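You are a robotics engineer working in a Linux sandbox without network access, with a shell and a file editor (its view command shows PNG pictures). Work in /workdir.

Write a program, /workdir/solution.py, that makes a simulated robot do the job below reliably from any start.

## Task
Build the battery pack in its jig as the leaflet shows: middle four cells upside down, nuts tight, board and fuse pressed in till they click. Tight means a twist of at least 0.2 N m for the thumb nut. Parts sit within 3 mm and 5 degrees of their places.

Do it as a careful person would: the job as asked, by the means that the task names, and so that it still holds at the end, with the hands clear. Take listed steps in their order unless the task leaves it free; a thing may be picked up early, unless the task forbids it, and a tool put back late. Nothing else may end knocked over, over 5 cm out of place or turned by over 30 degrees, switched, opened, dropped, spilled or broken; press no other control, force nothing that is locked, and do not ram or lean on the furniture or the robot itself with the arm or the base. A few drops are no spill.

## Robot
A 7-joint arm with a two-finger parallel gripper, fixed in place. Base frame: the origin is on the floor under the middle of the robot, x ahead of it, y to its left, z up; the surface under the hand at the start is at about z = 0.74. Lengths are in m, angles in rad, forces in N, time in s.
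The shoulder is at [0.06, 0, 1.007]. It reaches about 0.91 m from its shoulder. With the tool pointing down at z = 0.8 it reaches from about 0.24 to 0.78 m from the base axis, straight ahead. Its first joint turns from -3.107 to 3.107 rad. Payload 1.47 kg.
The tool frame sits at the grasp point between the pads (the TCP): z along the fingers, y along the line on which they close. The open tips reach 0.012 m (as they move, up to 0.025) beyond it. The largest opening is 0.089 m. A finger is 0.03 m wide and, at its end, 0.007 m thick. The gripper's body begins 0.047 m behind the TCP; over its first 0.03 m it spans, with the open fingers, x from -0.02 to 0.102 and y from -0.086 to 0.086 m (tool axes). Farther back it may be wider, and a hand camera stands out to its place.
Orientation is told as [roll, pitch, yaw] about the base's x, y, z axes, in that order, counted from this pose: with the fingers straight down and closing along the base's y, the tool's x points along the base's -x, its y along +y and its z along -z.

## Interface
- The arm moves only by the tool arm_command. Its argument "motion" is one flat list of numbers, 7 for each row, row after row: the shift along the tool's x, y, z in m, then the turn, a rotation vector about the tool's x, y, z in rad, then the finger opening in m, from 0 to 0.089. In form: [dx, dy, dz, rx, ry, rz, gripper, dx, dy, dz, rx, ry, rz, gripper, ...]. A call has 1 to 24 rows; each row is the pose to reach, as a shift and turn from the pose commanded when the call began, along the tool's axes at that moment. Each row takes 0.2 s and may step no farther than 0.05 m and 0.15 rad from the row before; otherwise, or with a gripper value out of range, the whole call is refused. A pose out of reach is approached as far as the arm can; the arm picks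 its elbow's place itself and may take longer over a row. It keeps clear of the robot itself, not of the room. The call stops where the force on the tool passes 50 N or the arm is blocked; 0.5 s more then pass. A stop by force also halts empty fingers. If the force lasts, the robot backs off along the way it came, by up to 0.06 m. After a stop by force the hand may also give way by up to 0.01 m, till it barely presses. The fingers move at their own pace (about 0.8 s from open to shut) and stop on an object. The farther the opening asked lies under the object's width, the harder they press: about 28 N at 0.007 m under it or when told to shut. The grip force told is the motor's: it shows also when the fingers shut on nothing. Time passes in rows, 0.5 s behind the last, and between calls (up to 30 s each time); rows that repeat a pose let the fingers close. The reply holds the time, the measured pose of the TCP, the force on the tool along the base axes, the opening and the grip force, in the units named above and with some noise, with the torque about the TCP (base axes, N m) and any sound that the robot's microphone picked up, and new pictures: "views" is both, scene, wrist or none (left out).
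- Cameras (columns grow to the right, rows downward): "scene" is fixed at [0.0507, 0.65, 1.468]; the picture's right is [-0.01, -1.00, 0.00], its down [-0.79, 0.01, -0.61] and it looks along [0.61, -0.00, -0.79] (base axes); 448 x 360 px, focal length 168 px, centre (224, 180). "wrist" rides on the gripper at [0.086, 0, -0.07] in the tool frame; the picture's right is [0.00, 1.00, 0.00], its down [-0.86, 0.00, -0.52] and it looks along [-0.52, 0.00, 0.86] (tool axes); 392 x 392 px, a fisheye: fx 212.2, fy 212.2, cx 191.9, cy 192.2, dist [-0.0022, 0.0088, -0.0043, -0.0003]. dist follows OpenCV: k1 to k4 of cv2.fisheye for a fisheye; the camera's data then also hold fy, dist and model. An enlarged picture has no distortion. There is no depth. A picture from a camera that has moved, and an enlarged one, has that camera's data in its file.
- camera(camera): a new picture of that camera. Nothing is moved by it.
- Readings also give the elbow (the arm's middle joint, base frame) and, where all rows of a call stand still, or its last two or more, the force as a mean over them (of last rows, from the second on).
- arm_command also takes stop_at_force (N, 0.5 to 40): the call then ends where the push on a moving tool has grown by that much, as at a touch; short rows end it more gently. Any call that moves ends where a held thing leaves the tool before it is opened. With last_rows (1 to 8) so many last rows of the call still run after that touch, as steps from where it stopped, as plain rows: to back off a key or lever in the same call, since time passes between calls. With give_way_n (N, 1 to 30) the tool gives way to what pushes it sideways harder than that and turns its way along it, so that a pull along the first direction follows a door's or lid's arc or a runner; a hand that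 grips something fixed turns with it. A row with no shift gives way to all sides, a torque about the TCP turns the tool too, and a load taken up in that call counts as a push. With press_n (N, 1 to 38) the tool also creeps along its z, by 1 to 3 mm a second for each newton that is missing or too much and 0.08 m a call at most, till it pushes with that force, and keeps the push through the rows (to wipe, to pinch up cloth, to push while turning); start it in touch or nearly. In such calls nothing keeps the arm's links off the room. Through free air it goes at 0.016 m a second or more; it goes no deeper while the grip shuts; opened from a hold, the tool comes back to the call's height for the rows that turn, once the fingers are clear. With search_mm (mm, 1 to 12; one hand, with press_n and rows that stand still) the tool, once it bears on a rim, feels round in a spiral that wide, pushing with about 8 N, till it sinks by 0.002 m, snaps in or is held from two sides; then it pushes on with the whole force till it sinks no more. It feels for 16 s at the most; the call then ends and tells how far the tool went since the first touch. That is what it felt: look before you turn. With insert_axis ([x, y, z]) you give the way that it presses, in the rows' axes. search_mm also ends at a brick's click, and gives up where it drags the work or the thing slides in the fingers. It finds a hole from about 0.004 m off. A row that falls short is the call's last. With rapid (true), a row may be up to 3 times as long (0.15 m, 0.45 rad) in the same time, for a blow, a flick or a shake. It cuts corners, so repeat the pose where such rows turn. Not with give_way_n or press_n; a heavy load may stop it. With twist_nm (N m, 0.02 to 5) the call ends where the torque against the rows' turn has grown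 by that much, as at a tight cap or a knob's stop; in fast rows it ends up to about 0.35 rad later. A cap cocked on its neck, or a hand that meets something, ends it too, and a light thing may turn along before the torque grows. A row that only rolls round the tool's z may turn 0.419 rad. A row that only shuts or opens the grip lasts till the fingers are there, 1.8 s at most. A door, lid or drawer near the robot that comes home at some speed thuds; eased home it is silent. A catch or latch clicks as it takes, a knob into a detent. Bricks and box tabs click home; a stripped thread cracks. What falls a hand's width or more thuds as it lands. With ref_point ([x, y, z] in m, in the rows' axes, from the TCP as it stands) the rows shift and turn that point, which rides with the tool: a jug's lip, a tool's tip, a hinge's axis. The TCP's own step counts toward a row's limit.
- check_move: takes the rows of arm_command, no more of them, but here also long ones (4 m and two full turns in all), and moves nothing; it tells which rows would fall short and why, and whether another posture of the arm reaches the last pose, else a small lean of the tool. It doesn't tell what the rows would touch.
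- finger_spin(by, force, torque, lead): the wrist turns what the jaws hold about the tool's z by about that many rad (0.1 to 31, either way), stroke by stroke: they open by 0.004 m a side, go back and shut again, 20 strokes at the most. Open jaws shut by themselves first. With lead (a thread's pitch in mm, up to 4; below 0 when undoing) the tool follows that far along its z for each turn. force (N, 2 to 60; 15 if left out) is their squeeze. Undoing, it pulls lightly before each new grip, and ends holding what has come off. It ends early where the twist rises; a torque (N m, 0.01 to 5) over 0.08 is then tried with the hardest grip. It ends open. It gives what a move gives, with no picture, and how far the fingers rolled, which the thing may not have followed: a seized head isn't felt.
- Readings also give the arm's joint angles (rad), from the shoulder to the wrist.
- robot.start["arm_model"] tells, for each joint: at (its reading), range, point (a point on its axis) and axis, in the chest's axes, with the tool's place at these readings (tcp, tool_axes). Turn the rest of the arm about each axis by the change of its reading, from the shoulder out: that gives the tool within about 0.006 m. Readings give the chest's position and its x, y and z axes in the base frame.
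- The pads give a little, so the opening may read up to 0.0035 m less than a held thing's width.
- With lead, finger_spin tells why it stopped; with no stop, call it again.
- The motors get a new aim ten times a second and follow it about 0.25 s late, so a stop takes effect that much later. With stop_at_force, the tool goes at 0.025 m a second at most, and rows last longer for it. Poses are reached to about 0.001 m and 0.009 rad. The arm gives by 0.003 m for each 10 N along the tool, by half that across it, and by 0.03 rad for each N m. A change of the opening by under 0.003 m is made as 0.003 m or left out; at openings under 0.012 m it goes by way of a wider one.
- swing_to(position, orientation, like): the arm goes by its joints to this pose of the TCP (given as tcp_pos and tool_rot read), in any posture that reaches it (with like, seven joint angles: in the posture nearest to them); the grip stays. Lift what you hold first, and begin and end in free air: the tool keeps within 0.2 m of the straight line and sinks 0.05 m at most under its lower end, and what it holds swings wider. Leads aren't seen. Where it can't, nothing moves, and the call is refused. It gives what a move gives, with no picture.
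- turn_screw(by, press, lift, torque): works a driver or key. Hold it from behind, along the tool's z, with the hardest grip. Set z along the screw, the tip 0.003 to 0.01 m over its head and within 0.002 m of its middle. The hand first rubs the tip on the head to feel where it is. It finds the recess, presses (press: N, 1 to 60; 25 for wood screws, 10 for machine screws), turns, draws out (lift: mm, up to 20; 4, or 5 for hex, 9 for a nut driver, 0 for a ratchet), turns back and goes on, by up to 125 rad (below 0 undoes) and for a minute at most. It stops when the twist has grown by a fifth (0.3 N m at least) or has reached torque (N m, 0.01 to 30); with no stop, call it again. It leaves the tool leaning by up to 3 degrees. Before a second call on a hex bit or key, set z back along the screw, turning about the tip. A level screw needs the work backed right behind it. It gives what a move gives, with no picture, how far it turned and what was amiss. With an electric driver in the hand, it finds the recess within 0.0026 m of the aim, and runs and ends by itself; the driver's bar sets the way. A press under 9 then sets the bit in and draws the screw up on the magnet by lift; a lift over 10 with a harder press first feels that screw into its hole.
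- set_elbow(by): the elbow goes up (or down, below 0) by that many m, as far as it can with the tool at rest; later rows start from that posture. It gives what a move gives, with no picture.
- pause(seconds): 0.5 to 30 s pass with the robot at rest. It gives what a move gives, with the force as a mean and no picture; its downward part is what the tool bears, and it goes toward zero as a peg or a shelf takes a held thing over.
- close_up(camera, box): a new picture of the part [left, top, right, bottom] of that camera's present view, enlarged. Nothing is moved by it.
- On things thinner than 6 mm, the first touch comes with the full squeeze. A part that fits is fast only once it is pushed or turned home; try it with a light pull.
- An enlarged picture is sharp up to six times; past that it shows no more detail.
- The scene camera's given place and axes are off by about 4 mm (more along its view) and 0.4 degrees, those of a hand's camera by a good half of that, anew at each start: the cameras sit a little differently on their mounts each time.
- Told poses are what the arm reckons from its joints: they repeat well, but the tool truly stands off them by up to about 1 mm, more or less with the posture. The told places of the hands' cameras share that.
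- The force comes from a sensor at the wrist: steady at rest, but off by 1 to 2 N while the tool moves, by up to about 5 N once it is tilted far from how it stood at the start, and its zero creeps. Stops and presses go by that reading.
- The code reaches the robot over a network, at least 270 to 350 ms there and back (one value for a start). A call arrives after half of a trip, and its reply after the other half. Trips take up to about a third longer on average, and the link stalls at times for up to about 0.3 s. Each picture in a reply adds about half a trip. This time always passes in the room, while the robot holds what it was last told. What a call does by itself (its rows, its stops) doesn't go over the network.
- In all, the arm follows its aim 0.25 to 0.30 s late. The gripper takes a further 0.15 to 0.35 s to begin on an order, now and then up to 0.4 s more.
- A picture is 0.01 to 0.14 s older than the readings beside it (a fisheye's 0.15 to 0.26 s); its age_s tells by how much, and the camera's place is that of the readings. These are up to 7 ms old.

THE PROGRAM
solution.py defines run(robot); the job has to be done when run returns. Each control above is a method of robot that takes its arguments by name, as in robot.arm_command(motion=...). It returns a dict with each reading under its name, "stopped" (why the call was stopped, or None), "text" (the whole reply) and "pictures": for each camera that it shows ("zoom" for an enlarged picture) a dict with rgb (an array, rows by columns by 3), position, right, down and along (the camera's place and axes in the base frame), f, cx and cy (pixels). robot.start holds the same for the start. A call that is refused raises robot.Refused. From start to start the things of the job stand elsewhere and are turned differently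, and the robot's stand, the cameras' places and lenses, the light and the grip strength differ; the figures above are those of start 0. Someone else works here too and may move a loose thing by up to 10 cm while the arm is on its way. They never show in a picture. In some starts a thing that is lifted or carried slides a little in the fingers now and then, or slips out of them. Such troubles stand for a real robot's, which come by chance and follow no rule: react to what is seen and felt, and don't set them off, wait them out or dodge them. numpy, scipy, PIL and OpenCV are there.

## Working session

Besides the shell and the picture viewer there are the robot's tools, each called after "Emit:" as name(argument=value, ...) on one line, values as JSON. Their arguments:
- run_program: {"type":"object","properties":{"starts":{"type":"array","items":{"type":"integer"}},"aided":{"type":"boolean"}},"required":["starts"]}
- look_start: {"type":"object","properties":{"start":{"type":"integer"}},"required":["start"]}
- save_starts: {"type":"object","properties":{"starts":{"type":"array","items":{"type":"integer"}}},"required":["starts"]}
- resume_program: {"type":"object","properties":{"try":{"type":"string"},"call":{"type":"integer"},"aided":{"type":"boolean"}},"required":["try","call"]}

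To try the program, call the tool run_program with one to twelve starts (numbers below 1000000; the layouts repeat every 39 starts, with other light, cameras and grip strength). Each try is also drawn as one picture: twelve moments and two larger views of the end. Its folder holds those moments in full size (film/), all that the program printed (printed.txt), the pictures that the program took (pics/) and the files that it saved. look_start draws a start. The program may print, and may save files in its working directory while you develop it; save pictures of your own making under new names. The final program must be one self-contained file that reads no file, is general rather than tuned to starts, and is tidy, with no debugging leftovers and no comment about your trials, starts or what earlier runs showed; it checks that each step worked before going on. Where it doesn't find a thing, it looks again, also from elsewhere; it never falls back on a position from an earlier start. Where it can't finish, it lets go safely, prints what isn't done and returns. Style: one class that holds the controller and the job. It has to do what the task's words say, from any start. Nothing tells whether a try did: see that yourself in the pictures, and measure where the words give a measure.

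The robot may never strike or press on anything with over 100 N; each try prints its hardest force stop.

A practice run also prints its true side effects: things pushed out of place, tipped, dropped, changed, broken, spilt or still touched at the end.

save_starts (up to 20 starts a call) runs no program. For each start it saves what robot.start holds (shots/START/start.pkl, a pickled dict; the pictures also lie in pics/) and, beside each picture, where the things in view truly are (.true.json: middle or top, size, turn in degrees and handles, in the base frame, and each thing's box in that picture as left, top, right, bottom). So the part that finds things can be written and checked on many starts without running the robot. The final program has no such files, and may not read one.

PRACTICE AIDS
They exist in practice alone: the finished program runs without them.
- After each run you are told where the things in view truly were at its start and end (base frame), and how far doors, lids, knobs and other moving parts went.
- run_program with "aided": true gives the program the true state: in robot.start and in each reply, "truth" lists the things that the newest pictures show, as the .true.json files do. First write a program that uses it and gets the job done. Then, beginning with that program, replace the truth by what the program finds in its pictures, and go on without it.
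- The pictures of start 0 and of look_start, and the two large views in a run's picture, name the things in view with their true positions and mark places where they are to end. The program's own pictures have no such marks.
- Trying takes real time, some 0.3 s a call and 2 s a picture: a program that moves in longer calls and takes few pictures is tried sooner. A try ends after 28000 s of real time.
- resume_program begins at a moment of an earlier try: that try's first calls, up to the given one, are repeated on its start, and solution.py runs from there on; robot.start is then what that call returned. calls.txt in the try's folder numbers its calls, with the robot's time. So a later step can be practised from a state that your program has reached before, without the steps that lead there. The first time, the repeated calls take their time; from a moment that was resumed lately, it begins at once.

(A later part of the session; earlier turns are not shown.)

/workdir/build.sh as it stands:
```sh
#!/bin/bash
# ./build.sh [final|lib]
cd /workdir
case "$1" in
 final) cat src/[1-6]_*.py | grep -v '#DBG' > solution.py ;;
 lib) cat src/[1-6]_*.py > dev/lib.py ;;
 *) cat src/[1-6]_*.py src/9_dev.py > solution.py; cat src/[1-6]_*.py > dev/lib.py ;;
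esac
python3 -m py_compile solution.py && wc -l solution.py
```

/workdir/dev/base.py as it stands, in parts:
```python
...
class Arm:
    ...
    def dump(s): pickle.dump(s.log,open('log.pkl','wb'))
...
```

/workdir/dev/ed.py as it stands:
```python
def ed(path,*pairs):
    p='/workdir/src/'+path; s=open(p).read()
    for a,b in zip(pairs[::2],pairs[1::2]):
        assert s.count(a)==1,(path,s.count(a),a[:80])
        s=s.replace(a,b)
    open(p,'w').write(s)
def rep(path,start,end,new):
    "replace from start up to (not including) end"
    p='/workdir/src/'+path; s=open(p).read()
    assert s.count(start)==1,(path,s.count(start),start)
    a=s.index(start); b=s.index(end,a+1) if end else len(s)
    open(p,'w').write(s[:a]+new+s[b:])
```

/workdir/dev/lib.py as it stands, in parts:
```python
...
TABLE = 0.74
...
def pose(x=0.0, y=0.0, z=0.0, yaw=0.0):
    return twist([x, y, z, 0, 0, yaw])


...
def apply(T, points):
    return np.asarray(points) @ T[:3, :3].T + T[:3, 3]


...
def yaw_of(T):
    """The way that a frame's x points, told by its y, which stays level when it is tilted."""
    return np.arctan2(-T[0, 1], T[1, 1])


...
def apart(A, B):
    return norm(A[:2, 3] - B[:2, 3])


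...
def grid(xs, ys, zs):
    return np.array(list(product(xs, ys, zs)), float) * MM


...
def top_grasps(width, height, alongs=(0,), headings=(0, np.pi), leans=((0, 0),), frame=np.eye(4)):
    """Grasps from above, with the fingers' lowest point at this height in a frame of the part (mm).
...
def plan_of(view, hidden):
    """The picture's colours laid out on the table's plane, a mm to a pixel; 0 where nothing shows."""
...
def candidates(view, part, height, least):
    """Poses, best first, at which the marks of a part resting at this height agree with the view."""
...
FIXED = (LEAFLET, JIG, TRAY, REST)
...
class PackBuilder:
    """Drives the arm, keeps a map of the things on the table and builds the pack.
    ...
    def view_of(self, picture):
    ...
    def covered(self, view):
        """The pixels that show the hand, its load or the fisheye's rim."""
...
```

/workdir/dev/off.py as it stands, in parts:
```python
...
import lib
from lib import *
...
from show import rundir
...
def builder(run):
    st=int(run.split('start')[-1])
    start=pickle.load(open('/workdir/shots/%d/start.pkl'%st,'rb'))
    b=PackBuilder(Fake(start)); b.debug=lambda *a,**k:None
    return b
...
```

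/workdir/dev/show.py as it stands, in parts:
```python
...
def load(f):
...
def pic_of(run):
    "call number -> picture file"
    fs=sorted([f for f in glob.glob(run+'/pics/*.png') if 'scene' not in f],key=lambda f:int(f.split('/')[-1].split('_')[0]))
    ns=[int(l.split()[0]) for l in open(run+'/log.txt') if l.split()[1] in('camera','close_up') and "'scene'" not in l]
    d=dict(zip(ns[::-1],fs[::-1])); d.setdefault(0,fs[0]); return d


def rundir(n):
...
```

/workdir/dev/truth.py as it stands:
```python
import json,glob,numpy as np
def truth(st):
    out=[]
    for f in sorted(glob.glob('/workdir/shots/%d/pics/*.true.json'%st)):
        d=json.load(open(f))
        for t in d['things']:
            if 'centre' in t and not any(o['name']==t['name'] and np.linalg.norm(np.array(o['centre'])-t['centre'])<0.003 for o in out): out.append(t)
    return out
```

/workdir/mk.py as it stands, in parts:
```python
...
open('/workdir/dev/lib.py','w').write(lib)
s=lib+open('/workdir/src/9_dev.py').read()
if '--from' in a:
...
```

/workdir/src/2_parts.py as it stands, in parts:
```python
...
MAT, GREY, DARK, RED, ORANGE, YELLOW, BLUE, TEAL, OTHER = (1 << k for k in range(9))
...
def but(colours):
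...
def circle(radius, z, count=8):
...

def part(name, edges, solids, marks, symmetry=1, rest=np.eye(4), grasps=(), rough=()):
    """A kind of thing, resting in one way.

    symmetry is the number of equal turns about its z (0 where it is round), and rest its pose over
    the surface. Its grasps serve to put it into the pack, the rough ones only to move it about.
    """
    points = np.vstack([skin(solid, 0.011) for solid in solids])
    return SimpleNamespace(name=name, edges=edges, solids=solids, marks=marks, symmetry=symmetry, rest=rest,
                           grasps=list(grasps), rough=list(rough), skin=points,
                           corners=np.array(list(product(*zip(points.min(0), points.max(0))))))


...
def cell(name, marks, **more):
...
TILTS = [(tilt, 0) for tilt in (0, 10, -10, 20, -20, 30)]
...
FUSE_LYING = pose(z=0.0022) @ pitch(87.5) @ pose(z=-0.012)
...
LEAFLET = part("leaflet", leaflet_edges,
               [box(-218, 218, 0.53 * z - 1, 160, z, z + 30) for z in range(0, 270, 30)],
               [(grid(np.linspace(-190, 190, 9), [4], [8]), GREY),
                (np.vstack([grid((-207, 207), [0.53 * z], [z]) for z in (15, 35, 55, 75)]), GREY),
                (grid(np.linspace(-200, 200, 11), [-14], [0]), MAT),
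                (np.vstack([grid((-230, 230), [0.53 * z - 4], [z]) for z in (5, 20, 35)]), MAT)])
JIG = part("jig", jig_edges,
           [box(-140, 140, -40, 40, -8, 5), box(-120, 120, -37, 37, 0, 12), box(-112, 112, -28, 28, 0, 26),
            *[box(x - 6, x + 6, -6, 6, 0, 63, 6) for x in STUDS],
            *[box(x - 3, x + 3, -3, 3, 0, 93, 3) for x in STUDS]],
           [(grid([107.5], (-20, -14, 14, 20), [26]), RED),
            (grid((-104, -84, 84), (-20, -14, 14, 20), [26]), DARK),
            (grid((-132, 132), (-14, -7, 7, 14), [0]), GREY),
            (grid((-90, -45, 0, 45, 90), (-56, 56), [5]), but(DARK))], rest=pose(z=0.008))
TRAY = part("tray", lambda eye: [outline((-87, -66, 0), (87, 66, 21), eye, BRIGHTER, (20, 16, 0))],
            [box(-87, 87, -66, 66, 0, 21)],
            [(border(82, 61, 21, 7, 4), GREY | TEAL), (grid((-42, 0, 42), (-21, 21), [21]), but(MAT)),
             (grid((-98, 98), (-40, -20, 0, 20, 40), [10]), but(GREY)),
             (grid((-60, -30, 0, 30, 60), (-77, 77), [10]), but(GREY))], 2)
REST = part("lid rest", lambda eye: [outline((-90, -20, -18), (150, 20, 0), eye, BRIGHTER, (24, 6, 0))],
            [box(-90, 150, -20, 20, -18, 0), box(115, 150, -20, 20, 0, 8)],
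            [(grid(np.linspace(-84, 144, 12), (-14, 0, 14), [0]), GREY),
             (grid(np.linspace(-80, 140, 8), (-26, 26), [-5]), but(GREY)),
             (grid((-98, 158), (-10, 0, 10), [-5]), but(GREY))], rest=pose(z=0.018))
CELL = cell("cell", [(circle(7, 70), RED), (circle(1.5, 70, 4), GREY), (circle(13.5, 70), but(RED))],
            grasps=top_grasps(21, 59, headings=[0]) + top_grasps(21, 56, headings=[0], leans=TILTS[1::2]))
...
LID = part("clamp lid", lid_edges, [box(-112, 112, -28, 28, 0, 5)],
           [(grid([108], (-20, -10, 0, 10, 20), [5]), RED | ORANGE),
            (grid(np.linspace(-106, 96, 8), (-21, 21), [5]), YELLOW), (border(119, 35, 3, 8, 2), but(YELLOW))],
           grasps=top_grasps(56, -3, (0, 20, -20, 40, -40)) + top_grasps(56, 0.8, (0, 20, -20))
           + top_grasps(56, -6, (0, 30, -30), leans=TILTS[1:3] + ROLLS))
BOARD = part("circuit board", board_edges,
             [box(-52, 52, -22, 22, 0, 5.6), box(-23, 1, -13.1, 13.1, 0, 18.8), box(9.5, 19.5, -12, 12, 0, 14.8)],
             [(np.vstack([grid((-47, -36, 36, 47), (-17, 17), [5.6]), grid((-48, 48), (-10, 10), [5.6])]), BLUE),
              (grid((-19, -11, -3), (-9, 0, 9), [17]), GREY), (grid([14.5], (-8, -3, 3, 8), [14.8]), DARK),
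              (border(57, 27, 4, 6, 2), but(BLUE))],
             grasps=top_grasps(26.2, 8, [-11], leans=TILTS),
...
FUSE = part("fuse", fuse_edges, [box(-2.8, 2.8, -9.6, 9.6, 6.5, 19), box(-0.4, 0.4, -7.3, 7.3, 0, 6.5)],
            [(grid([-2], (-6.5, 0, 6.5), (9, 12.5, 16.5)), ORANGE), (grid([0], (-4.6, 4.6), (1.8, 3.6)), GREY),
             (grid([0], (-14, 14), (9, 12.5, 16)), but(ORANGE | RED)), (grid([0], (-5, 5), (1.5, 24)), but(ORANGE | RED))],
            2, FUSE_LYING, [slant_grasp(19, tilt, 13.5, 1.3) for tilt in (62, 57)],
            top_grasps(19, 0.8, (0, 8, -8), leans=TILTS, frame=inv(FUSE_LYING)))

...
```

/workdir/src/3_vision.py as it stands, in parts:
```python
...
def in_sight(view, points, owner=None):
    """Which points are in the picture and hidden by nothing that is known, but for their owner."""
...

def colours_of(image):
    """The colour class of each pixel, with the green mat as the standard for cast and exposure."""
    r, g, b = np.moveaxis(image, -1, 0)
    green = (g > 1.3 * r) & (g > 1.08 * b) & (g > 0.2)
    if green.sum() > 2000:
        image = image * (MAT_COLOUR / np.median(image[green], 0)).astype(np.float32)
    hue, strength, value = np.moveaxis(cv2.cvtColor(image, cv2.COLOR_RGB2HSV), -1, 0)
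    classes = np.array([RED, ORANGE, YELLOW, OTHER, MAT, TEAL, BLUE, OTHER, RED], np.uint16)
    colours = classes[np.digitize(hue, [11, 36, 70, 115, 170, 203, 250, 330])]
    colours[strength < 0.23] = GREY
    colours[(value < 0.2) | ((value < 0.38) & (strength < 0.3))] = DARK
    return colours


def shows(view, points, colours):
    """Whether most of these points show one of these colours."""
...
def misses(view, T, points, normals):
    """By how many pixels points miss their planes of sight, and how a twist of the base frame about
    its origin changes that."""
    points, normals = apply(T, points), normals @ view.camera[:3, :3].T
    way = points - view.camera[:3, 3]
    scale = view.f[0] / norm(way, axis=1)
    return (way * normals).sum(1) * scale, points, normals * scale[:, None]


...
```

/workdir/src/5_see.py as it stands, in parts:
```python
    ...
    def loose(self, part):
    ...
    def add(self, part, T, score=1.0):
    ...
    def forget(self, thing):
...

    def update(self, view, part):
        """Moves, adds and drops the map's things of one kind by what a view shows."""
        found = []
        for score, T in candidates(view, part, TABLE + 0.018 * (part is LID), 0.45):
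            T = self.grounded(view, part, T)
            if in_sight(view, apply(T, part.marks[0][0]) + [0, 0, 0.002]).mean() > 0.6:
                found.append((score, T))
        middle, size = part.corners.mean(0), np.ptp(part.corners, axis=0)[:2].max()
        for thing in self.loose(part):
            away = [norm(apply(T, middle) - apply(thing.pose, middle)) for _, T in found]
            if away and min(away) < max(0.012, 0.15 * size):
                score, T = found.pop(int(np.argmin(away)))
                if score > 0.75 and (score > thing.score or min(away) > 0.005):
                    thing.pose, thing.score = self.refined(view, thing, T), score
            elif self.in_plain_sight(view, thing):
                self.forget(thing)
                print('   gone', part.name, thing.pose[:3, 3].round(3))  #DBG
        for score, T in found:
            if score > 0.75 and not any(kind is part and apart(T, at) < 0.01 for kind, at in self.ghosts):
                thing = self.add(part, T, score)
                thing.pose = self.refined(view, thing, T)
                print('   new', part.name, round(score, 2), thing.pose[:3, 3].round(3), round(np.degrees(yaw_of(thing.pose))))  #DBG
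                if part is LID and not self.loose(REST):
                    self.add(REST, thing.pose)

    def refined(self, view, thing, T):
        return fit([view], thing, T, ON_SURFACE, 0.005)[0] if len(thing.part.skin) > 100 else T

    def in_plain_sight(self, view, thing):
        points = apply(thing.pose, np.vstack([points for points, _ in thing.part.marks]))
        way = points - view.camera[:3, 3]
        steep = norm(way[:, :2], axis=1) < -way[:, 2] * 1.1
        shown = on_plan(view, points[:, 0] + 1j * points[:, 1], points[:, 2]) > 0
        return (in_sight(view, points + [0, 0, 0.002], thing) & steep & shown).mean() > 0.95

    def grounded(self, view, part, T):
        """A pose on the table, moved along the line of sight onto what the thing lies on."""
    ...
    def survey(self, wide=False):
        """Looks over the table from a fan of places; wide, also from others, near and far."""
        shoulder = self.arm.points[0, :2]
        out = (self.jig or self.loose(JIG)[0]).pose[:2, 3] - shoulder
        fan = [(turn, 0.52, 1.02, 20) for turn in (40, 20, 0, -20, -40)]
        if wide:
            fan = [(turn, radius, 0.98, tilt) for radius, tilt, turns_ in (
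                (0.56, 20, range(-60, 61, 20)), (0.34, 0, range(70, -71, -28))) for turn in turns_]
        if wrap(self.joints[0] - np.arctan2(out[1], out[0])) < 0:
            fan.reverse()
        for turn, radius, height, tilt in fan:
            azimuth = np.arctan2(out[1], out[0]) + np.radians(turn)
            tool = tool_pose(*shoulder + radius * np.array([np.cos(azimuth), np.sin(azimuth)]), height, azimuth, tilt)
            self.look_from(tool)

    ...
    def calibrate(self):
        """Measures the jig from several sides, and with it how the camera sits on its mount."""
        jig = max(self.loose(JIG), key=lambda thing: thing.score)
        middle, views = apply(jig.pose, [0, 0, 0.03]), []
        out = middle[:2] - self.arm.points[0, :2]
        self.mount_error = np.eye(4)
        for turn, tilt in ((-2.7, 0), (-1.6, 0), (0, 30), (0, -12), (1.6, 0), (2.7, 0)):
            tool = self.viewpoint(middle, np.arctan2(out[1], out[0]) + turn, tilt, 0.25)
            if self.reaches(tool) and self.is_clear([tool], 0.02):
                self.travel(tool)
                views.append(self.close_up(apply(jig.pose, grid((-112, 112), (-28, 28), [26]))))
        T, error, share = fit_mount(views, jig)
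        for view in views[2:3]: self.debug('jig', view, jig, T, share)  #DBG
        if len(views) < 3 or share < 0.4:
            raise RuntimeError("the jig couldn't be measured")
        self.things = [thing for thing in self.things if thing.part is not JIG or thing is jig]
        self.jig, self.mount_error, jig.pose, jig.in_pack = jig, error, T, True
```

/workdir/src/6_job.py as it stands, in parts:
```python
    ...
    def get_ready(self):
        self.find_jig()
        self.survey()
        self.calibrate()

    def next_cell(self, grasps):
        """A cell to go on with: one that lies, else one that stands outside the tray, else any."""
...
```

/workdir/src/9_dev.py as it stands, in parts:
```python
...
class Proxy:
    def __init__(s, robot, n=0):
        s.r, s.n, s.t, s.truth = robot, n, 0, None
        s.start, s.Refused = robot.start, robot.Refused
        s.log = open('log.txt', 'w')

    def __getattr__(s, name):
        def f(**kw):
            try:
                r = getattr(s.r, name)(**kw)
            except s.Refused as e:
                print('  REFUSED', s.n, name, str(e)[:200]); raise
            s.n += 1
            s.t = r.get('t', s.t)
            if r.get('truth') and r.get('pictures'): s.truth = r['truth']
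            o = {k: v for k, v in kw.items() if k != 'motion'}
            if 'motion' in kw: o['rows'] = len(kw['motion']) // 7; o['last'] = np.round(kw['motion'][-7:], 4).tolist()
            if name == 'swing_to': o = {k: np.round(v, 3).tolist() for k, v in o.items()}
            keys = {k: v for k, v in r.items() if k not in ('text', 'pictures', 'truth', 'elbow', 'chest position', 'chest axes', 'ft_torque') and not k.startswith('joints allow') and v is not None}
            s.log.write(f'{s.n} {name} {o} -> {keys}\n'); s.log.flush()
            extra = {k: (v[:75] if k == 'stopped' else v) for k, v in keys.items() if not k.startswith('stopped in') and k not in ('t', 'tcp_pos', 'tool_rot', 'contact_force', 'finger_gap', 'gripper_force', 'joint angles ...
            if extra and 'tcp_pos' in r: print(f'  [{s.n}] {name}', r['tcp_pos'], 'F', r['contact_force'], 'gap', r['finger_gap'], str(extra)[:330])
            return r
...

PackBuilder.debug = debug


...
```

View /workdir/pics/a.png

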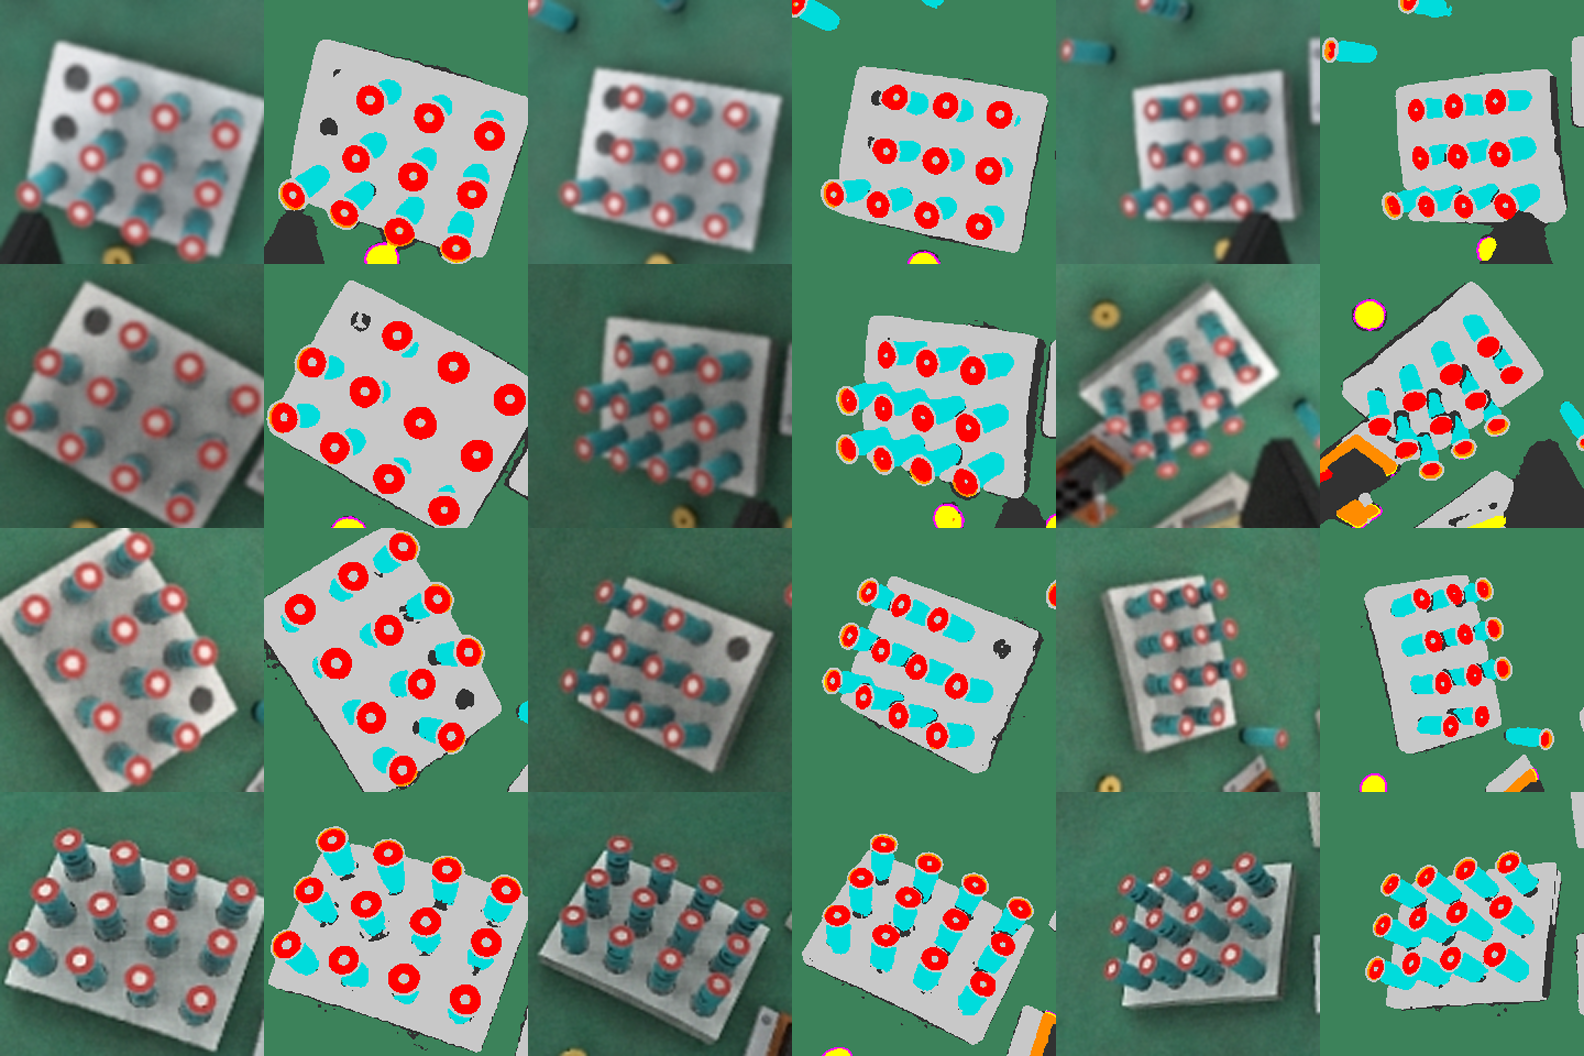

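```bash
cd /workdir/dev && cat > t3.py <<'E'
from off import *
from truth import truth
for st in range(20):
    T=truth(st); s='%2d '%st
    r=lambda t:np.hypot(t['centre'][0]-0.06,t['centre'][1])
    az=lambda t:np.degrees(np.arctan2(t['centre'][1],t['centre'][0]-0.06))
    c=[t for t in T if t['name']=='round cell']
    tr=[t for t in c if t['centre'][2]>0.777]; sy=[t for t in c if t['centre'][2]<0.777]
    if tr: s+='tray %.2f-%.2f az%3.0f '%(min(map(r,tr)),max(map(r,tr)),max(map(az,tr)))
    s+='stray '+','.join('%.2f/%.0f'%(r(t),az(t)) for t in sy).ljust(24)
    for t in T:
        if t['name']!='round cell': s+=' %s %.2f/%.0f'%(t['name'][:5],r(t),az(t))
    print(s)
E
python3 t3.py; sed -n 1,12p ../runs/007_start0/log.txt | cut -c1-400; python3 -c "
import pickle
s=pickle.load(open('/workdir/shots/0/start.pkl','rb'))
print(s['arm_model'])"
```

```text
 0 tray 0.54-0.67 az 87 stray                          upper 0.48/2 long  0.61/58 short 0.39/31 clamp 0.53/17
 1 tray 0.44-0.55 az 81 stray 0.67/79,0.65/69          upper 0.47/2 long  0.42/36 short 0.59/44 clamp 0.55/17
 2 tray 0.51-0.63 az 86 stray 0.75/78                  upper 0.43/8 long  0.36/57 short 0.59/55 clamp 0.50/21
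 3 tray 0.53-0.68 az 81 stray 0.61/60                  upper 0.52/5 long  0.44/55 short 0.65/26 clamp 0.58/17
 4 tray 0.63-0.75 az 67 stray                          upper 0.53/9 long  0.51/39 short 0.64/23 clamp 0.71/10
 5 tray 0.53-0.64 az 88 stray                          upper 0.42/4 long  0.36/57 short 0.40/41 clamp 0.54/11
 6 tray 0.49-0.60 az 84 stray 0.38/51,0.55/60          upper 0.54/-5 long  0.59/40 short 0.36/28 clamp 0.54/12
 7 tray 0.49-0.61 az 90 stray 0.68/73,0.63/69          upper 0.50/-3 long  0.41/60 short 0.59/53 clamp 0.50/24
 8 tray 0.54-0.69 az 82 stray                          upper 0.39/17 long  0.66/90 short 0.59/52 clamp 0.53/13
 9 tray 0.50-0.61 az 85 stray 0.43/65,0.77/64          upper 0.45/9 long  0.41/40 short 0.61/40 clamp 0.58/9
10 tray 0.58-0.68 az 77 stray 0.79/65,0.63/58          upper 0.53/19 long  0.48/49 short 0.71/51 clamp 0.66/17
11 tray 0.44-0.54 az 12 stray 0.71/4                   upper 0.67/-55 long  0.48/-42 short 0.57/-35 clamp 0.70/-46
12 tray 0.56-0.71 az 79 stray                          upper 0.55/-1 long  0.44/45 short 0.64/47 clamp 0.55/15
13 tray 0.61-0.75 az 82 stray                          upper 0.68/-1 long  0.46/53 short 0.64/47 clamp 0.63/23
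14 tray 0.54-0.66 az 90 stray 0.70/76,0.61/68          upper 0.40/7 long  0.43/62 short 0.42/44 clamp 0.53/17
15 tray 0.55-0.61 az 78 stray 0.38/59,0.75/70,0.56/61  upper 0.53/5 long  0.44/43 short 0.52/25 clamp 0.61/10 thumb 0.45/75 thumb 0.44/59 fused 0.69/11 flat  0.62/22 lower 0.56/43 lid r 0.63/7
16 tray 0.57-0.69 az 83 stray 0.82/73                  upper 0.46/12 long  0.48/57 short 0.38/41 clamp 0.53/21
17 tray 0.48-0.64 az 84 stray                          upper 0.41/17 long  0.43/62 short 0.41/42 clamp 0.52/20
18 tray 0.49-0.60 az 89 stray 0.83/76                  upper 0.34/28 long  0.39/67 short 0.60/32 clamp 0.42/35
19 tray 0.55-0.66 az 30 stray 0.81/17                  upper 0.63/-46 long  0.68/6 short 0.49/-16 clamp 0.64/-33
1 swing_to {'position': [0.199, 0.396, 1.04], 'orientation': [0.0, 0.384, -1.909], 'like': [1.232, -0.486, -0.0, 2.423, -0.0, 0.821, 0.0]} -> {'t': 3.7, 'tcp_pos': [0.199, 0.396, 1.0404], 'tool_rot': [0.0, 0.387, -1.913], 'contact_force': [-0.4, 0.9, 0.3], 'finger_gap': 0.0889, 'gripper_force': 0.0, 'joint angles': [1.199, -0.489, 0.031, 2.424, 0.019, 0.819, -0.01]}
2 camera {'camera': 'wrist'} -> {'taken': ''}
3 arm_command {'rows': 1, 'last': [-0.0001, 0.0096, -0.0, -0.0086, -0.0, 0.0212, 0.089]} -> {'t': 6.4, 'tcp_pos': [0.209, 0.3924, 1.0401], 'tool_rot': [-0.002, 0.386, -1.93], 'contact_force': [-0.3, 0.2, 0.3], 'finger_gap': 0.0889, 'gripper_force': 0.1, 'joint angles': [1.185, -0.489, 0.019, 2.424, 0.017, 0.82, -0.016]}
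4 camera {'camera': 'wrist'} -> {'taken': ''}
5 arm_command {'rows': 2, 'last': [-0.0014, -0.0353, -0.0006, 0.0315, 0.0, -0.078, 0.089]} -> {'t': 9.4, 'tcp_pos': [0.1744, 0.4038, 1.0401], 'tool_rot': [0.0, 0.384, -1.85], 'contact_force': [-0.2, 0.1, 0.1], 'finger_gap': 0.0889, 'gripper_force': 0.1, 'joint angles': [1.229, -0.489, 0.058, 2.424, 0.04, 0.82, -0.028]}
6 camera {'camera': 'wrist'} -> {'taken': ''}
7 swing_to {'position': [0.443, 0.171, 1.04], 'orientation': [0.0, 0.384, -2.722], 'like': [0.42, -0.486, -0.0, 2.423, -0.0, 0.821, 0.0]} -> {'t': 13.0, 'tcp_pos': [0.4435, 0.1704, 1.0394], 'tool_rot': [0.0, 0.384, -2.723], 'contact_force': [0.3, 0.0, -0.1], 'finger_gap': 0.0889, 'gripper_force': 0.0, 'joint angles': [0.421, -0.487, -0.002, 2.424, -0.002, 0.82, 0.002]}
8 camera {'camera': 'wrist'} -> {'taken': ''}
9 swing_to {'position': [-0.005, 0.415, 1.04], 'orientation': [-0.0, 0.384, -1.417], 'like': [1.725, -0.486, -0.0, 2.423, -0.0, 0.821, 0.0]} -> {'t': 17.3, 'tcp_pos': [-0.0052, 0.4149, 1.0397], 'tool_rot': [0.0, 0.384, -1.417], 'contact_force': [-0.4, -0.1, 0.0], 'finger_gap': 0.0889, 'gripper_force': 0.1, 'joint angles': [1.684, -0.487, 0.038, 2.423, 0.026, 0.82, -0.019]}
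10 camera {'camera': 'wrist'} -> {'taken': ''}
11 swing_to {'position': [0.48, -0.009, 1.04], 'orientation': [0.0, 0.384, 3.121], 'like': [-0.02, -0.486, -0.0, 2.423, -0.0, 0.821, 0.0]} -> {'t': 21.8, 'tcp_pos': [0.4795, -0.0093, 1.0401], 'tool_rot': [0.0, 0.381, 3.119], 'contact_force': [0.2, 0.0, 0.0], 'finger_gap': 0.0889, 'gripper_force': 0.0, 'joint angles': [-0.021, -0.485, -0.002, 2.419, -0.002, 0.826, 0.002]}
12 camera {'camera': 'wrist'} -> {'taken': ''}
{'at': [1.3624, -0.32515, -0.00698, 2.26771, -0.00279, 1.19939, -1.78442], 'range': [[-3.05433, 3.05433], [-2.02458, 2.05949], [-3.05433, 3.05433], [-0.05236, 3.15905], [-3.05433, 3.05433], [-1.65806, 3.10669], [-3.05433, 3.05433]], 'point': [[0.06, 0.0, 0.0], [0.06, 0.0, 0.0], [0.0406, -0.0916, 0.2776], [0.0513, -0.043, 0.2944], [0.1253, 0.2963, 0.2423], [0.1253, 0.2963, 0.2423], [0.1414, 0.3705, 0.1452]], 'axis': [[0.0, 0.0, 1.0], [-0.9784, 0.2069, 0.0], [-0.0661, -0.3126, 0.9476], [-0.977, 0.2134, 0.0022], [0.198, 0.9105, -0.3631], [-0.9772, 0.2124, -0.0003], [0.0003, -0.0002, -1.0]], 'slides': [False, False, False, False, False, False, False], 'tcp': [0.1415, 0.3705, -0.0046], 'tool_axes': [[-1.0, 0.0003, -0.0003], [0.0003, 1.0, -0.0002], [0.0003, -0.0002, -1.0]]}
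```

```bash
cd /workdir/dev && python3 - <<'E'
from ed import *
ed('2_parts.py',
'CELL = cell("cell", [(circle(7, 70), RED), (circle(1.5, 70, 4), GREY), (circle(13.5, 70), but(RED))],',
'CELL = cell("cell", [(circle(6.5, 70), RED), (circle(13.5, 70), but(RED)), (grid([0], [0], (20, 35, 50)), but(MAT))],')
E
cd .. && ./build.sh lib >/dev/null; cd dev; python3 t1.py | tail -9
cat > t4.py <<'E'
from off import *
for st in (1,2,3,4):
    run=rundir('8.%d'%st); b=builder(run); P=pic_of(run)
    for n,f in sorted(P.items()):
        if 'zoom' in f: continue
        view=b.view_of(load(f)); view.plan=plan_of(view,b.covered(view))
        s='%d %2d '%(st,n)
        for part in (JIG,LEAFLET,TRAY,FUSE,BOARD):
            C=candidates(view,part,TABLE,0.3)
            s+='| %s '%part.name[:4]+' '.join('%.2f(%.2f %.2f)'%(sc,*T[:2,3]) for sc,T in C[:2]).ljust(33)
        print(s)
E
python3 t4.py
```

```text
0.15 |                          |                          |                          |                          
0.20 |                          |                          |                          |                          
0.25 |                          | 15 n 1 min 1.00 med 1.00 |                          |                          
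0.30 |  0 n24 min 1.00 med 1.00 | 15 n52 min 1.00 med 1.00 | 30 n 6 min 1.00 med 1.00 |                          
0.35 |                          | 15 n49 min 1.00 med 1.00 | 30 n52 min 0.78 med 1.00 | 45 n 2 min 1.00 med 1.00 
0.40 |                          |                          | 30 n62 min 0.88 med 1.00 | 45 n14 min 0.52 med 1.00 
0.45 |                          |                          | 30 n23 min 0.88 med 1.00 | 45 n20 min 0.00 med 0.94 
0.50 |                          |                          | 30 n 7 min 1.00 med 1.00 | 45 n18 min 0.00 med 0.75 
0.55 |                          |                          |                          | 45 n 5 min 0.00 med 0.00 
1  0 | jig 0.75(0.43 0.34)                  | leaf 0.44(0.31 0.13) 0.37(0.42 0.03)  | tray 0.62(0.25 0.48) 0.38(0.28 0.43)  | fuse 0.78(0.66 0.38) 0.78(0.38 0.45)  | circ                                  
1  2 | jig 0.75(0.43 0.35)                  | leaf 1.00(0.64 0.38)                  | tray 0.95(0.21 0.49) 0.48(0.26 0.45)  | fuse 0.78(0.31 0.42) 0.67(0.82 0.41)  | circ                                  
1  4 | jig 0.75(0.43 0.35)                  | leaf 1.00(0.63 0.38) 0.31(0.72 0.26)  | tray 0.70(0.22 0.48) 0.41(0.18 0.52)  | fuse 1.00(0.79 0.60) 1.00(0.66 -0.00) | circ                                  
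1  6 | jig 0.80(0.43 0.35)                  | leaf 0.44(0.64 0.38) 0.33(0.13 0.33)  | tray 0.91(0.21 0.48) 0.42(0.61 0.55)  | fuse 0.89(0.32 0.41) 0.83(0.37 0.46)  | circ                                  
1  8 | jig 0.39(0.12 0.41) 0.35(0.12 0.36)  | leaf 0.40(0.08 0.37)                  | tray 0.89(0.21 0.48) 0.37(0.19 0.53)  | fuse 0.50(0.37 0.46) 0.44(0.32 0.41)  | circ                                  
1 10 | jig 0.50(0.43 0.35) 0.33(0.16 0.35)  | leaf 0.44(0.63 0.38)                  | tray 0.91(0.21 0.48) 0.48(0.18 0.44)  | fuse 0.67(0.32 0.41) 0.56(0.72 0.55)  | circ                                  
1 12 | jig 0.80(0.43 0.35)                  | leaf 1.00(0.63 0.38)                  | tray 0.75(0.21 0.49) 0.44(0.16 0.54)  | fuse 1.00(0.83 0.47) 1.00(0.81 0.50)  | circ 0.39(0.84 0.14)                  
1 14 | jig 0.58(0.43 0.35)                  | leaf 1.00(0.64 0.38)                  | tray 0.38(0.79 0.29) 0.36(0.60 0.56)  | fuse 1.00(0.90 0.29) 1.00(0.66 -0.01) | circ 0.75(0.84 0.14)                  
1 16 | jig                                  | leaf 0.37(0.46 -0.00)                 | tray 0.53(0.79 0.31) 0.33(0.48 0.00)  | fuse 1.00(0.66 -0.01) 0.74(0.67 0.08) | circ 1.00(0.84 0.14)                  
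2  0 | jig 0.39(0.22 0.54)                  | leaf 0.40(-0.07 0.52) 0.40(0.13 0.32) | tray 0.67(0.17 0.58) 0.35(0.15 0.63)  | fuse 0.50(0.25 0.48) 0.44(0.29 0.81)  | circ                                  
2  2 | jig 0.50(0.36 0.42) 0.33(0.10 0.46)  | leaf 0.33(0.06 0.40) 0.30(0.26 0.70)  | tray 0.74(0.18 0.57) 0.55(0.43 0.68)  | fuse 0.67(0.30 0.53) 0.56(0.46 0.62)  | circ                                  
2  4 | jig 1.00(0.36 0.42) 0.33(0.24 0.55)  | leaf 1.00(0.49 0.52) 0.33(0.13 0.33)  | tray 0.95(0.17 0.58) 0.40(0.19 0.53)  | fuse 1.00(0.67 0.70) 0.89(0.64 0.74)  | circ                                  
2  6 | jig 0.36(0.30 0.47) 0.33(0.22 0.54)  | leaf 0.40(0.05 0.41) 0.33(-0.05 0.51) | tray 0.67(0.17 0.57) 0.44(0.06 0.31)  | fuse 0.50(0.25 0.48) 0.50(0.30 0.53)  | circ                                  
2  8 | jig 0.50(0.36 0.42) 0.33(0.28 0.50)  | leaf 0.44(0.49 0.52) 0.30(0.08 0.37)  | tray 0.78(0.17 0.57) 0.46(0.44 0.68)  | fuse 0.67(0.50 0.52) 0.56(0.32 0.46)  | circ                                  
2 10 | jig 1.00(0.36 0.41)                  | leaf 1.00(0.49 0.52) 0.32(0.33 0.65)  | tray 0.82(0.17 0.58) 0.61(0.17 0.52)  | fuse 1.00(0.50 0.53) 1.00(0.54 0.27)  | circ                                  
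2 12 | jig 0.88(0.36 0.42)                  | leaf 1.00(0.49 0.53) 0.35(0.59 0.03)  | tray 0.67(0.20 0.55) 0.48(0.63 0.49)  | fuse 1.00(0.54 0.28) 0.83(0.40 0.36)  | circ 1.00(0.78 0.29)                  
2 14 | jig 0.53(0.36 0.42)                  | leaf                                  | tray 0.55(0.63 0.49) 0.30(0.42 0.04)  | fuse 1.00(0.54 0.27) 0.89(0.63 0.10)  | circ 1.00(0.78 0.29)                  
3  0 | jig                                  | leaf 0.71(0.07 0.44) 0.35(-0.07 0.57) | tray 0.77(0.21 0.57) 0.30(0.15 0.57)  | fuse                                  | circ                                  
3  2 | jig                                  | leaf 0.35(0.08 0.43) 0.30(0.11 0.67)  | tray 0.86(0.23 0.58) 0.41(0.21 0.64)  | fuse 0.67(0.41 0.50) 0.50(0.36 0.45)  | circ                                  
3  4 | jig 1.00(0.47 0.38)                  | leaf 0.44(0.20 0.32) 0.44(0.65 0.44)  | tray 0.91(0.22 0.58) 0.38(0.27 0.56)  | fuse 0.74(0.38 0.49) 0.67(0.75 0.49)  | circ 0.33(0.75 0.19)                  
3  6 | jig 1.00(0.47 0.38)                  | leaf 0.74(0.65 0.44) 0.44(0.22 0.30)  | tray 0.69(0.22 0.58) 0.47(0.19 0.65)  | fuse 0.78(0.78 0.40) 0.78(0.72 0.52)  | circ 1.00(0.74 0.21)                  
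3  7 | jig 1.00(0.47 0.38)                  | leaf 0.74(0.65 0.44) 0.44(0.22 0.30)  | tray 0.82(0.22 0.58) 0.47(0.19 0.65)  | fuse 0.75(0.36 0.46) 0.67(0.78 0.40)  | circ 1.00(0.74 0.21)                  
3  9 | jig                                  | leaf 0.33(0.56 -0.04)                 | tray                                  | fuse 1.00(0.87 0.14) 0.74(0.69 0.07)  | circ 0.75(0.74 0.22)                  
3 11 | jig                                  | leaf 0.40(0.10 0.42) 0.30(0.12 0.67)  | tray 0.91(0.23 0.58) 0.40(0.18 0.56)  | fuse 0.67(0.41 0.50) 0.50(0.37 0.46)  | circ                                  
3 13 | jig                                  | leaf                                  | tray 0.33(0.65 0.04) 0.31(0.58 0.01)  | fuse 0.67(0.68 0.08) 0.44(0.70 0.09)  | circ                                  
3 17 | jig                                  | leaf                                  | tray 0.73(0.23 0.58) 0.44(0.21 0.64)  | fuse 0.39(0.30 0.70) 0.33(0.33 0.65)  | circ                                  
3 19 | jig 0.35(0.12 0.46)                  | leaf 0.33(0.06 0.46)                  | tray 0.91(0.23 0.58) 0.37(0.22 0.64)  | fuse 0.50(0.36 0.44) 0.50(0.41 0.49)  | circ                                  
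3 21 | jig 0.69(0.47 0.38)                  | leaf 0.44(0.65 0.44)                  | tray 0.77(0.22 0.58) 0.37(0.21 0.65)  | fuse 0.75(0.42 0.43) 0.67(0.36 0.45)  | circ                                  
3 23 | jig 1.00(0.47 0.38)                  | leaf 1.00(0.65 0.44)                  | tray 0.76(0.23 0.58) 0.49(0.19 0.62)  | fuse 1.00(0.87 0.14) 0.75(0.85 0.45)  | circ 0.75(0.74 0.21)                  
3 25 | jig 0.88(0.46 0.38)                  | leaf 0.83(0.65 0.44) 0.35(0.73 0.36)  | tray 0.48(0.27 0.53) 0.35(0.38 0.03)  | fuse 1.00(0.86 0.14) 0.78(0.70 0.54)  | circ 1.00(0.74 0.22)                  
3 27 | jig 0.37(0.46 0.37)                  | leaf 0.33(0.54 -0.01)                 | tray 0.33(0.34 0.09) 0.32(0.51 0.05)  | fuse 1.00(0.86 0.14) 0.67(0.68 0.07)  | circ 1.00(0.74 0.22)                  
4  0 | jig 0.35(0.44 0.53)                  | leaf 0.44(0.19 0.40) 0.44(0.38 0.21)  | tray 0.88(0.39 0.59) 0.42(0.37 0.65)  | fuse 0.83(0.48 0.50) 0.62(0.43 0.45)  | circ                                  
4  2 | jig 0.46(0.54 0.38) 0.34(0.48 0.48)  | leaf 0.40(0.17 0.42)                  | tray 1.00(0.40 0.60) 0.53(0.44 0.56)  | fuse 0.67(0.43 0.44) 0.67(0.47 0.50)  | circ                                  
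4  4 | jig 0.83(0.54 0.38)                  | leaf 1.00(0.65 0.40) 0.44(0.29 0.30)  | tray 0.95(0.40 0.60) 0.55(0.35 0.65)  | fuse 0.89(0.74 0.47) 0.78(0.77 0.33)  | circ                                  
4  6 | jig 0.34(0.48 0.48)                  | leaf 0.40(0.43 0.46)                  | tray 0.81(0.40 0.60) 0.55(0.45 0.56)  | fuse 0.67(0.47 0.49) 0.56(0.43 0.44)  | circ                                  
4  8 | jig 0.50(0.54 0.38)                  | leaf 0.53(0.65 0.40)                  | tray 0.91(0.40 0.60) 0.44(0.45 0.57)  | fuse 0.67(0.68 0.44) 0.67(0.77 0.41)  | circ                                  
4 10 | jig 1.00(0.54 0.38)                  | leaf 1.00(0.66 0.40) 0.43(0.29 0.30)  | tray 0.86(0.40 0.60) 0.50(0.35 0.65)  | fuse 0.78(0.73 0.44) 0.75(0.83 0.38)  | circ                                  
4 12 | jig 0.88(0.54 0.38)                  | leaf 0.74(0.65 0.40) 0.37(0.64 -0.05) | tray 0.55(0.80 0.32) 0.49(0.68 0.51)  | fuse 1.00(0.72 -0.01) 0.89(0.86 0.44) | circ 0.83(0.89 0.19)                  
4 14 | jig                                  | leaf 0.44(0.62 -0.03)                 | tray 0.51(0.77 0.33) 0.37(0.50 0.11)  | fuse 1.00(0.72 -0.01) 0.67(0.74 0.38) | circ 1.00(0.89 0.19)                  
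```

```bash
cd /workdir/dev && python3 - <<'E'
from ed import *
ed('2_parts.py',
'def part(name, edges, solids, marks, symmetry=1, rest=np.eye(4), grasps=(), rough=()):',
'def part(name, edges, solids, marks, symmetry=1, rest=np.eye(4), grasps=(), rough=(), sure=0.74):',
'''    the surface. Its grasps serve to put it into the pack, the rough ones only to move it about.
''','''    the surface. Its grasps serve to put it into the pack, the rough ones only to move it about.
    It counts as seen where its marks agree with a picture by a share of sure.
''',
'grasps=list(grasps), rough=list(rough), skin=points,','grasps=list(grasps), rough=list(rough), sure=sure, skin=points,',
'(grid((-132, 132), (-14, -7, 7, 14), [0]), GREY),','(grid((-132, 132), (-14, -7, 7, 14), [0]), GREY | YELLOW),',
'but(DARK))], rest=pose(z=0.008))','but(DARK))], rest=pose(z=0.008), sure=0.6)',
'top_grasps(19, 0.8, (0, 8, -8), leans=TILTS, frame=inv(FUSE_LYING)))','top_grasps(19, 0.8, (0, 8, -8), leans=TILTS, frame=inv(FUSE_LYING)), sure=0.9)')
rep('5_see.py','    def update(self, view, part):','    def refined(','''    def update(self, view, part):
        """Moves, adds and drops the map's things of one kind by what a view shows."""
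        found = []
        for score, T in candidates(view, part, TABLE + 0.018 * (part is LID), 0.45):
            T = self.grounded(view, part, T)
            anchors = apply(T, part.marks[0][0]) + [0, 0, 0.002]
            if (in_sight(view, anchors) & steep(view, anchors, 1.4)).mean() > 0.6:
                found.append((score, T))
        middle, size = part.corners.mean(0), np.ptp(part.corners, axis=0)[:2].max()
        for thing in self.loose(part):
            away = [norm(apply(T, middle) - apply(thing.pose, middle)) for _, T in found]
            if away and min(away) < max(0.012, 0.15 * size):
                score, T = found.pop(int(np.argmin(away)))
                if score > part.sure and (score > thing.score or min(away) > 0.0035):
                    thing.pose, thing.score = self.refined(view, thing, T), score
            elif self.in_plain_sight(view, thing):
                self.forget(thing)
                self.trace_('gone', thing)  #DBG
        for score, T in found:
            if score > part.sure and not any(kind is part and apart(T, at) < 0.01 for kind, at in self.ghosts):
                thing = self.add(part, T, score)
                thing.pose = self.refined(view, thing, T)
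                self.trace_('new', thing)  #DBG
        for thing in sorted(self.loose(part), key=lambda thing: -thing.score)[1:] if part in FIXED else ():
            self.forget(thing)
        for lid in self.loose(LID) if part is LID else ():
            rest = (self.loose(REST) or [self.add(REST, lid.pose)])[0]
            rest.pose = lid.pose if apart(rest.pose, lid.pose) < 0.015 else rest.pose

''')
ed('5_see.py','''        way = points - view.camera[:3, 3]
        steep = norm(way[:, :2], axis=1) < -way[:, 2] * 1.1
''','','thing) & steep & shown)','thing) & steep(view, points, 1.0) & shown)',
'''        self.things = [thing for thing in self.things if thing.part is not JIG or thing is jig]
''','''        self.things = [jig] + self.loose(LEAFLET)
''',
'''        jig = max(self.loose(JIG), key=lambda thing: thing.score)
''','''        jig = self.loose(JIG)[0]
''',
"out = (self.jig or self.loose(JIG)[0]).pose[:2, 3] - shoulder","out = self.jig.pose[:2, 3] - shoulder")
ed('3_vision.py','def colours_of(image):','''def steep(view, points, slope):
    """Which points lie no farther aside of the camera than this many times their depth under it."""
    way = points - view.camera[:3, 3]
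    return norm(way[:, :2], axis=1) < -way[:, 2] * slope


def colours_of(image):''')
ed('6_job.py','''        self.survey()
        self.calibrate()
''','''        self.calibrate()
        self.survey()
''')
ed('9_dev.py','PackBuilder.debug = debug\n','''def trace_(self, tag, thing):
    self.robot.log.write(f'# {tag} {thing.part.name} {thing.score:.2f} {thing.pose[:3, 3].round(3)} {np.degrees(yaw_of(thing.pose)):.0f}\\n')


PackBuilder.debug, PackBuilder.trace_ = debug, trace_
''',
"            if r.get('truth') and r.get('pictures'): s.truth = r['truth']\n",
"            if r.get('truth') and r.get('pictures'): s.truth = r['truth']; pickle.dump((s.n, s.truth), s.tf); s.tf.flush()\n",
"        s.log = open('log.txt', 'w')\n","        s.log = open('log.txt', 'w'); s.tf = open('truth.pkl', 'wb')\n")
s=open('/workdir/dev/off.py').read().replace("b.debug=lambda *a,**k:None","b.debug=lambda *a,**k:None; b.trace_=lambda tag,t:print('   ',tag,t.part.name,round(t.score,2),t.pose[:3,3].round(3))")
open('/workdir/dev/off.py','w').write(s)
s=open('/workdir/dev/show.py').read().replace("if l.split()[1] in('camera','close_up')","if l[0]!='#' and l.split()[1] in('camera','close_up')")
open('/workdir/dev/show.py','w').write(s)
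E
cd .. && ./mk.py
```

```text
ok 1502
```

Emit:
run_program(starts=[0], aided=true)

```text
start 0: the program ran to its end; ended at 390 s after 215 calls; force stops 0; side effects: cp cell7 is still touched; picture: runs/009_start0/film.png
truly, at the start (base frame, m): round cell middle [0.093, 0.596, 0.779], turned -106.0 degrees; round cell middle [0.127, 0.572, 0.779], turned -59.0 degrees; round cell middle [0.162, 0.547, 0.779], turned -12.0 degrees; round cell middle [0.196, 0.522, 0.779], turned -105.0 degrees; round cell middle [0.118, 0.63, 0.779], turned -58.0 degrees; round cell middle [0.152, 0.606, 0.779], turned -11.0 degrees; round cell middle [0.186, 0.581, 0.779], turned -104.0 degrees; round cell middle [0.22, 0.556, 0.779], turned -57.0 degrees; round cell middle [0.143, 0.664, 0.779], turned -10.0 degrees; round cell middle [0.177, 0.64, 0.779], turned -103.0 degrees; round cell middle [0.211, 0.615, 0.779], turned -56.0 degrees; round cell middle [0.245, 0.59, 0.779], turned -9.0 degrees; upper cell holder middle [0.539, 0.018, 0.747], turned 132.0 degrees; long copper strip middle [0.378, 0.516, 0.75], turned 134.0 degrees; short copper strip middle [0.393, 0.2, 0.75], turned -179.0 degrees; clamp lid middle [0.566, 0.155, 0.76], turned -38.0 degrees
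truly, at the end (base frame, m): round cell middle [0.093, 0.596, 0.779], turned -106.0 degrees; round cell middle [0.128, 0.572, 0.779], turned -59.0 degrees; round cell middle [0.36, 0.435, 0.789], turned -105.0 degrees; round cell middle [0.118, 0.63, 0.779], turned -58.0 degrees; round cell middle [0.152, 0.606, 0.779], turned -11.0 degrees; round cell middle [0.59, 0.276, 0.91], turned -103.0 degrees; round cell middle [0.342, 0.417, 0.789], turned -72.0 degrees; round cell middle [0.143, 0.664, 0.779], turned -10.0 degrees; round cell middle [0.177, 0.64, 0.779], turned -103.0 degrees; round cell middle [0.211, 0.615, 0.779], turned -56.0 degrees; round cell middle [0.378, 0.417, 0.789], turned -12.0 degrees; upper cell holder middle [0.539, 0.018, 0.747], turned 132.0 degrees; long copper strip middle [0.378, 0.516, 0.75], turned 134.0 degrees; short copper strip middle [0.393, 0.2, 0.75], turned -179.0 degrees; clamp lid middle [0.566, 0.155, 0.76], turned -38.0 degrees; thumb nut middle [0.217, 0.444, 0.747], turned 161.0 degrees
nged by as much as was asked; t'}
  [149] measure cell share 0.93 change [-0.1  0.4  0.1] [-0.   0.  -0.5] at [0.5999 0.2804 0.7751] | vs round cell [-0.1  0.4  0.1] tilt 0
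  [155] hold cell share 0.81 change [ 0.4 -0.1  0.3] [-0.  0.  0.] at [0.5901 0.2763 0.9083] | vs round cell [-0.9  0.3 -0.7] tilt 0
cell 5: there is no free spot for the lying cell
  [156] hold cell share 0.82 change [ 0.1 -0.  -0. ] [-0.  -0.1  0. ] at [0.5902 0.2763 0.9084] | vs round cell [-0.8  0.3 -0.6] tilt 0
  [159] hold cell share 0.77 change [ 0.1  0.  -0. ] [ 0. -0. -0.] at [0.5992 0.2807 0.8343] | vs round cell [-0.8  0.7 -0.7] tilt 0
  [161] arm_command [0.6154, 0.271, 0.8154] F [0.0, -0.8, 1.0] gap 0.0207 {'stopped': 'stopped in row 18: the force on the tool changed by as much as was asked; t'}
  [169] measure cell share 1.00 change [-0.7  0.6  0. ] [-0.   0.  -0.1] at [0.5993 0.2806 0.775 ] | vs round cell [-0.7  0.6  0. ] tilt 0
  [175] hold cell share 0.79 change [ 0.5 -0.1  0.4] [0.  0.1 0. ] at [0.5886 0.2771 0.9085] | vs round cell [-0.4  1.1 -0.5] tilt 0
cell 5: there is no free spot for the lying cell
  [176] hold cell share 0.78 change [ 0.1 -0.   0.1] [ 0.  -0.1  0. ] at [0.5886 0.2772 0.9085] | vs round cell [-0.4  1.2 -0.5] tilt 0
  [179] hold cell share 0.85 change [ 0.1 -0.  -0.1] [ 0. -0. -0.] at [0.599  0.2802 0.8341] | vs round cell [-1.   1.2 -0.9] tilt 0
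  [181] arm_command [0.6163, 0.2697, 0.8153] F [0.0, -0.6, 0.4] gap 0.0207 {'stopped': 'stopped in row 17: the force on the tool changed by as much as was asked; t'}
  [189] measure cell share 0.95 change [-0.  -0.4  0. ] [-0.  0. -0.] at [0.6    0.2796 0.775 ] | vs round cell [-0.  -0.4  0. ] tilt 0
  [195] hold cell share 0.78 change [0.3 0.2 0.2] [-0.  0.  0.] at [0.5895 0.276  0.9102] | vs round cell [-0.5  1.  -0.8] tilt 0
cell 5: there is no free spot for the lying cell
  [196] hold cell share 0.81 change [0.1 0.  0. ] [-0. -0.  0.] at [0.5895 0.2759 0.9101] | vs round cell [-0.5  0.9  0.1] tilt 0
  [199] hold cell share 0.82 change [ 0.1  0.  -0.1] [-0.  0.  0.] at [0.5986 0.2804 0.8355] | vs round cell [-0.4  0.4 -0.5] tilt 0
  [209] measure cell share 0.95 change [0.  0.6 0. ] [-0.   0.  -0.3] at [0.6    0.2806 0.775 ] | vs round cell [ 0.  -0.4  0. ] tilt 0
  [215] hold cell share 0.75 change [0.4 0.2 0.3] [-0.1  0.1  0. ] at [0.5896 0.277  0.9101] | vs round cell [-0.4  1.   0.1] tilt 0
cell 5: there is no free spot for the lying cell
Not done: cell 5
== end call 215 t 389.6 cpu 52
   cells 7
```

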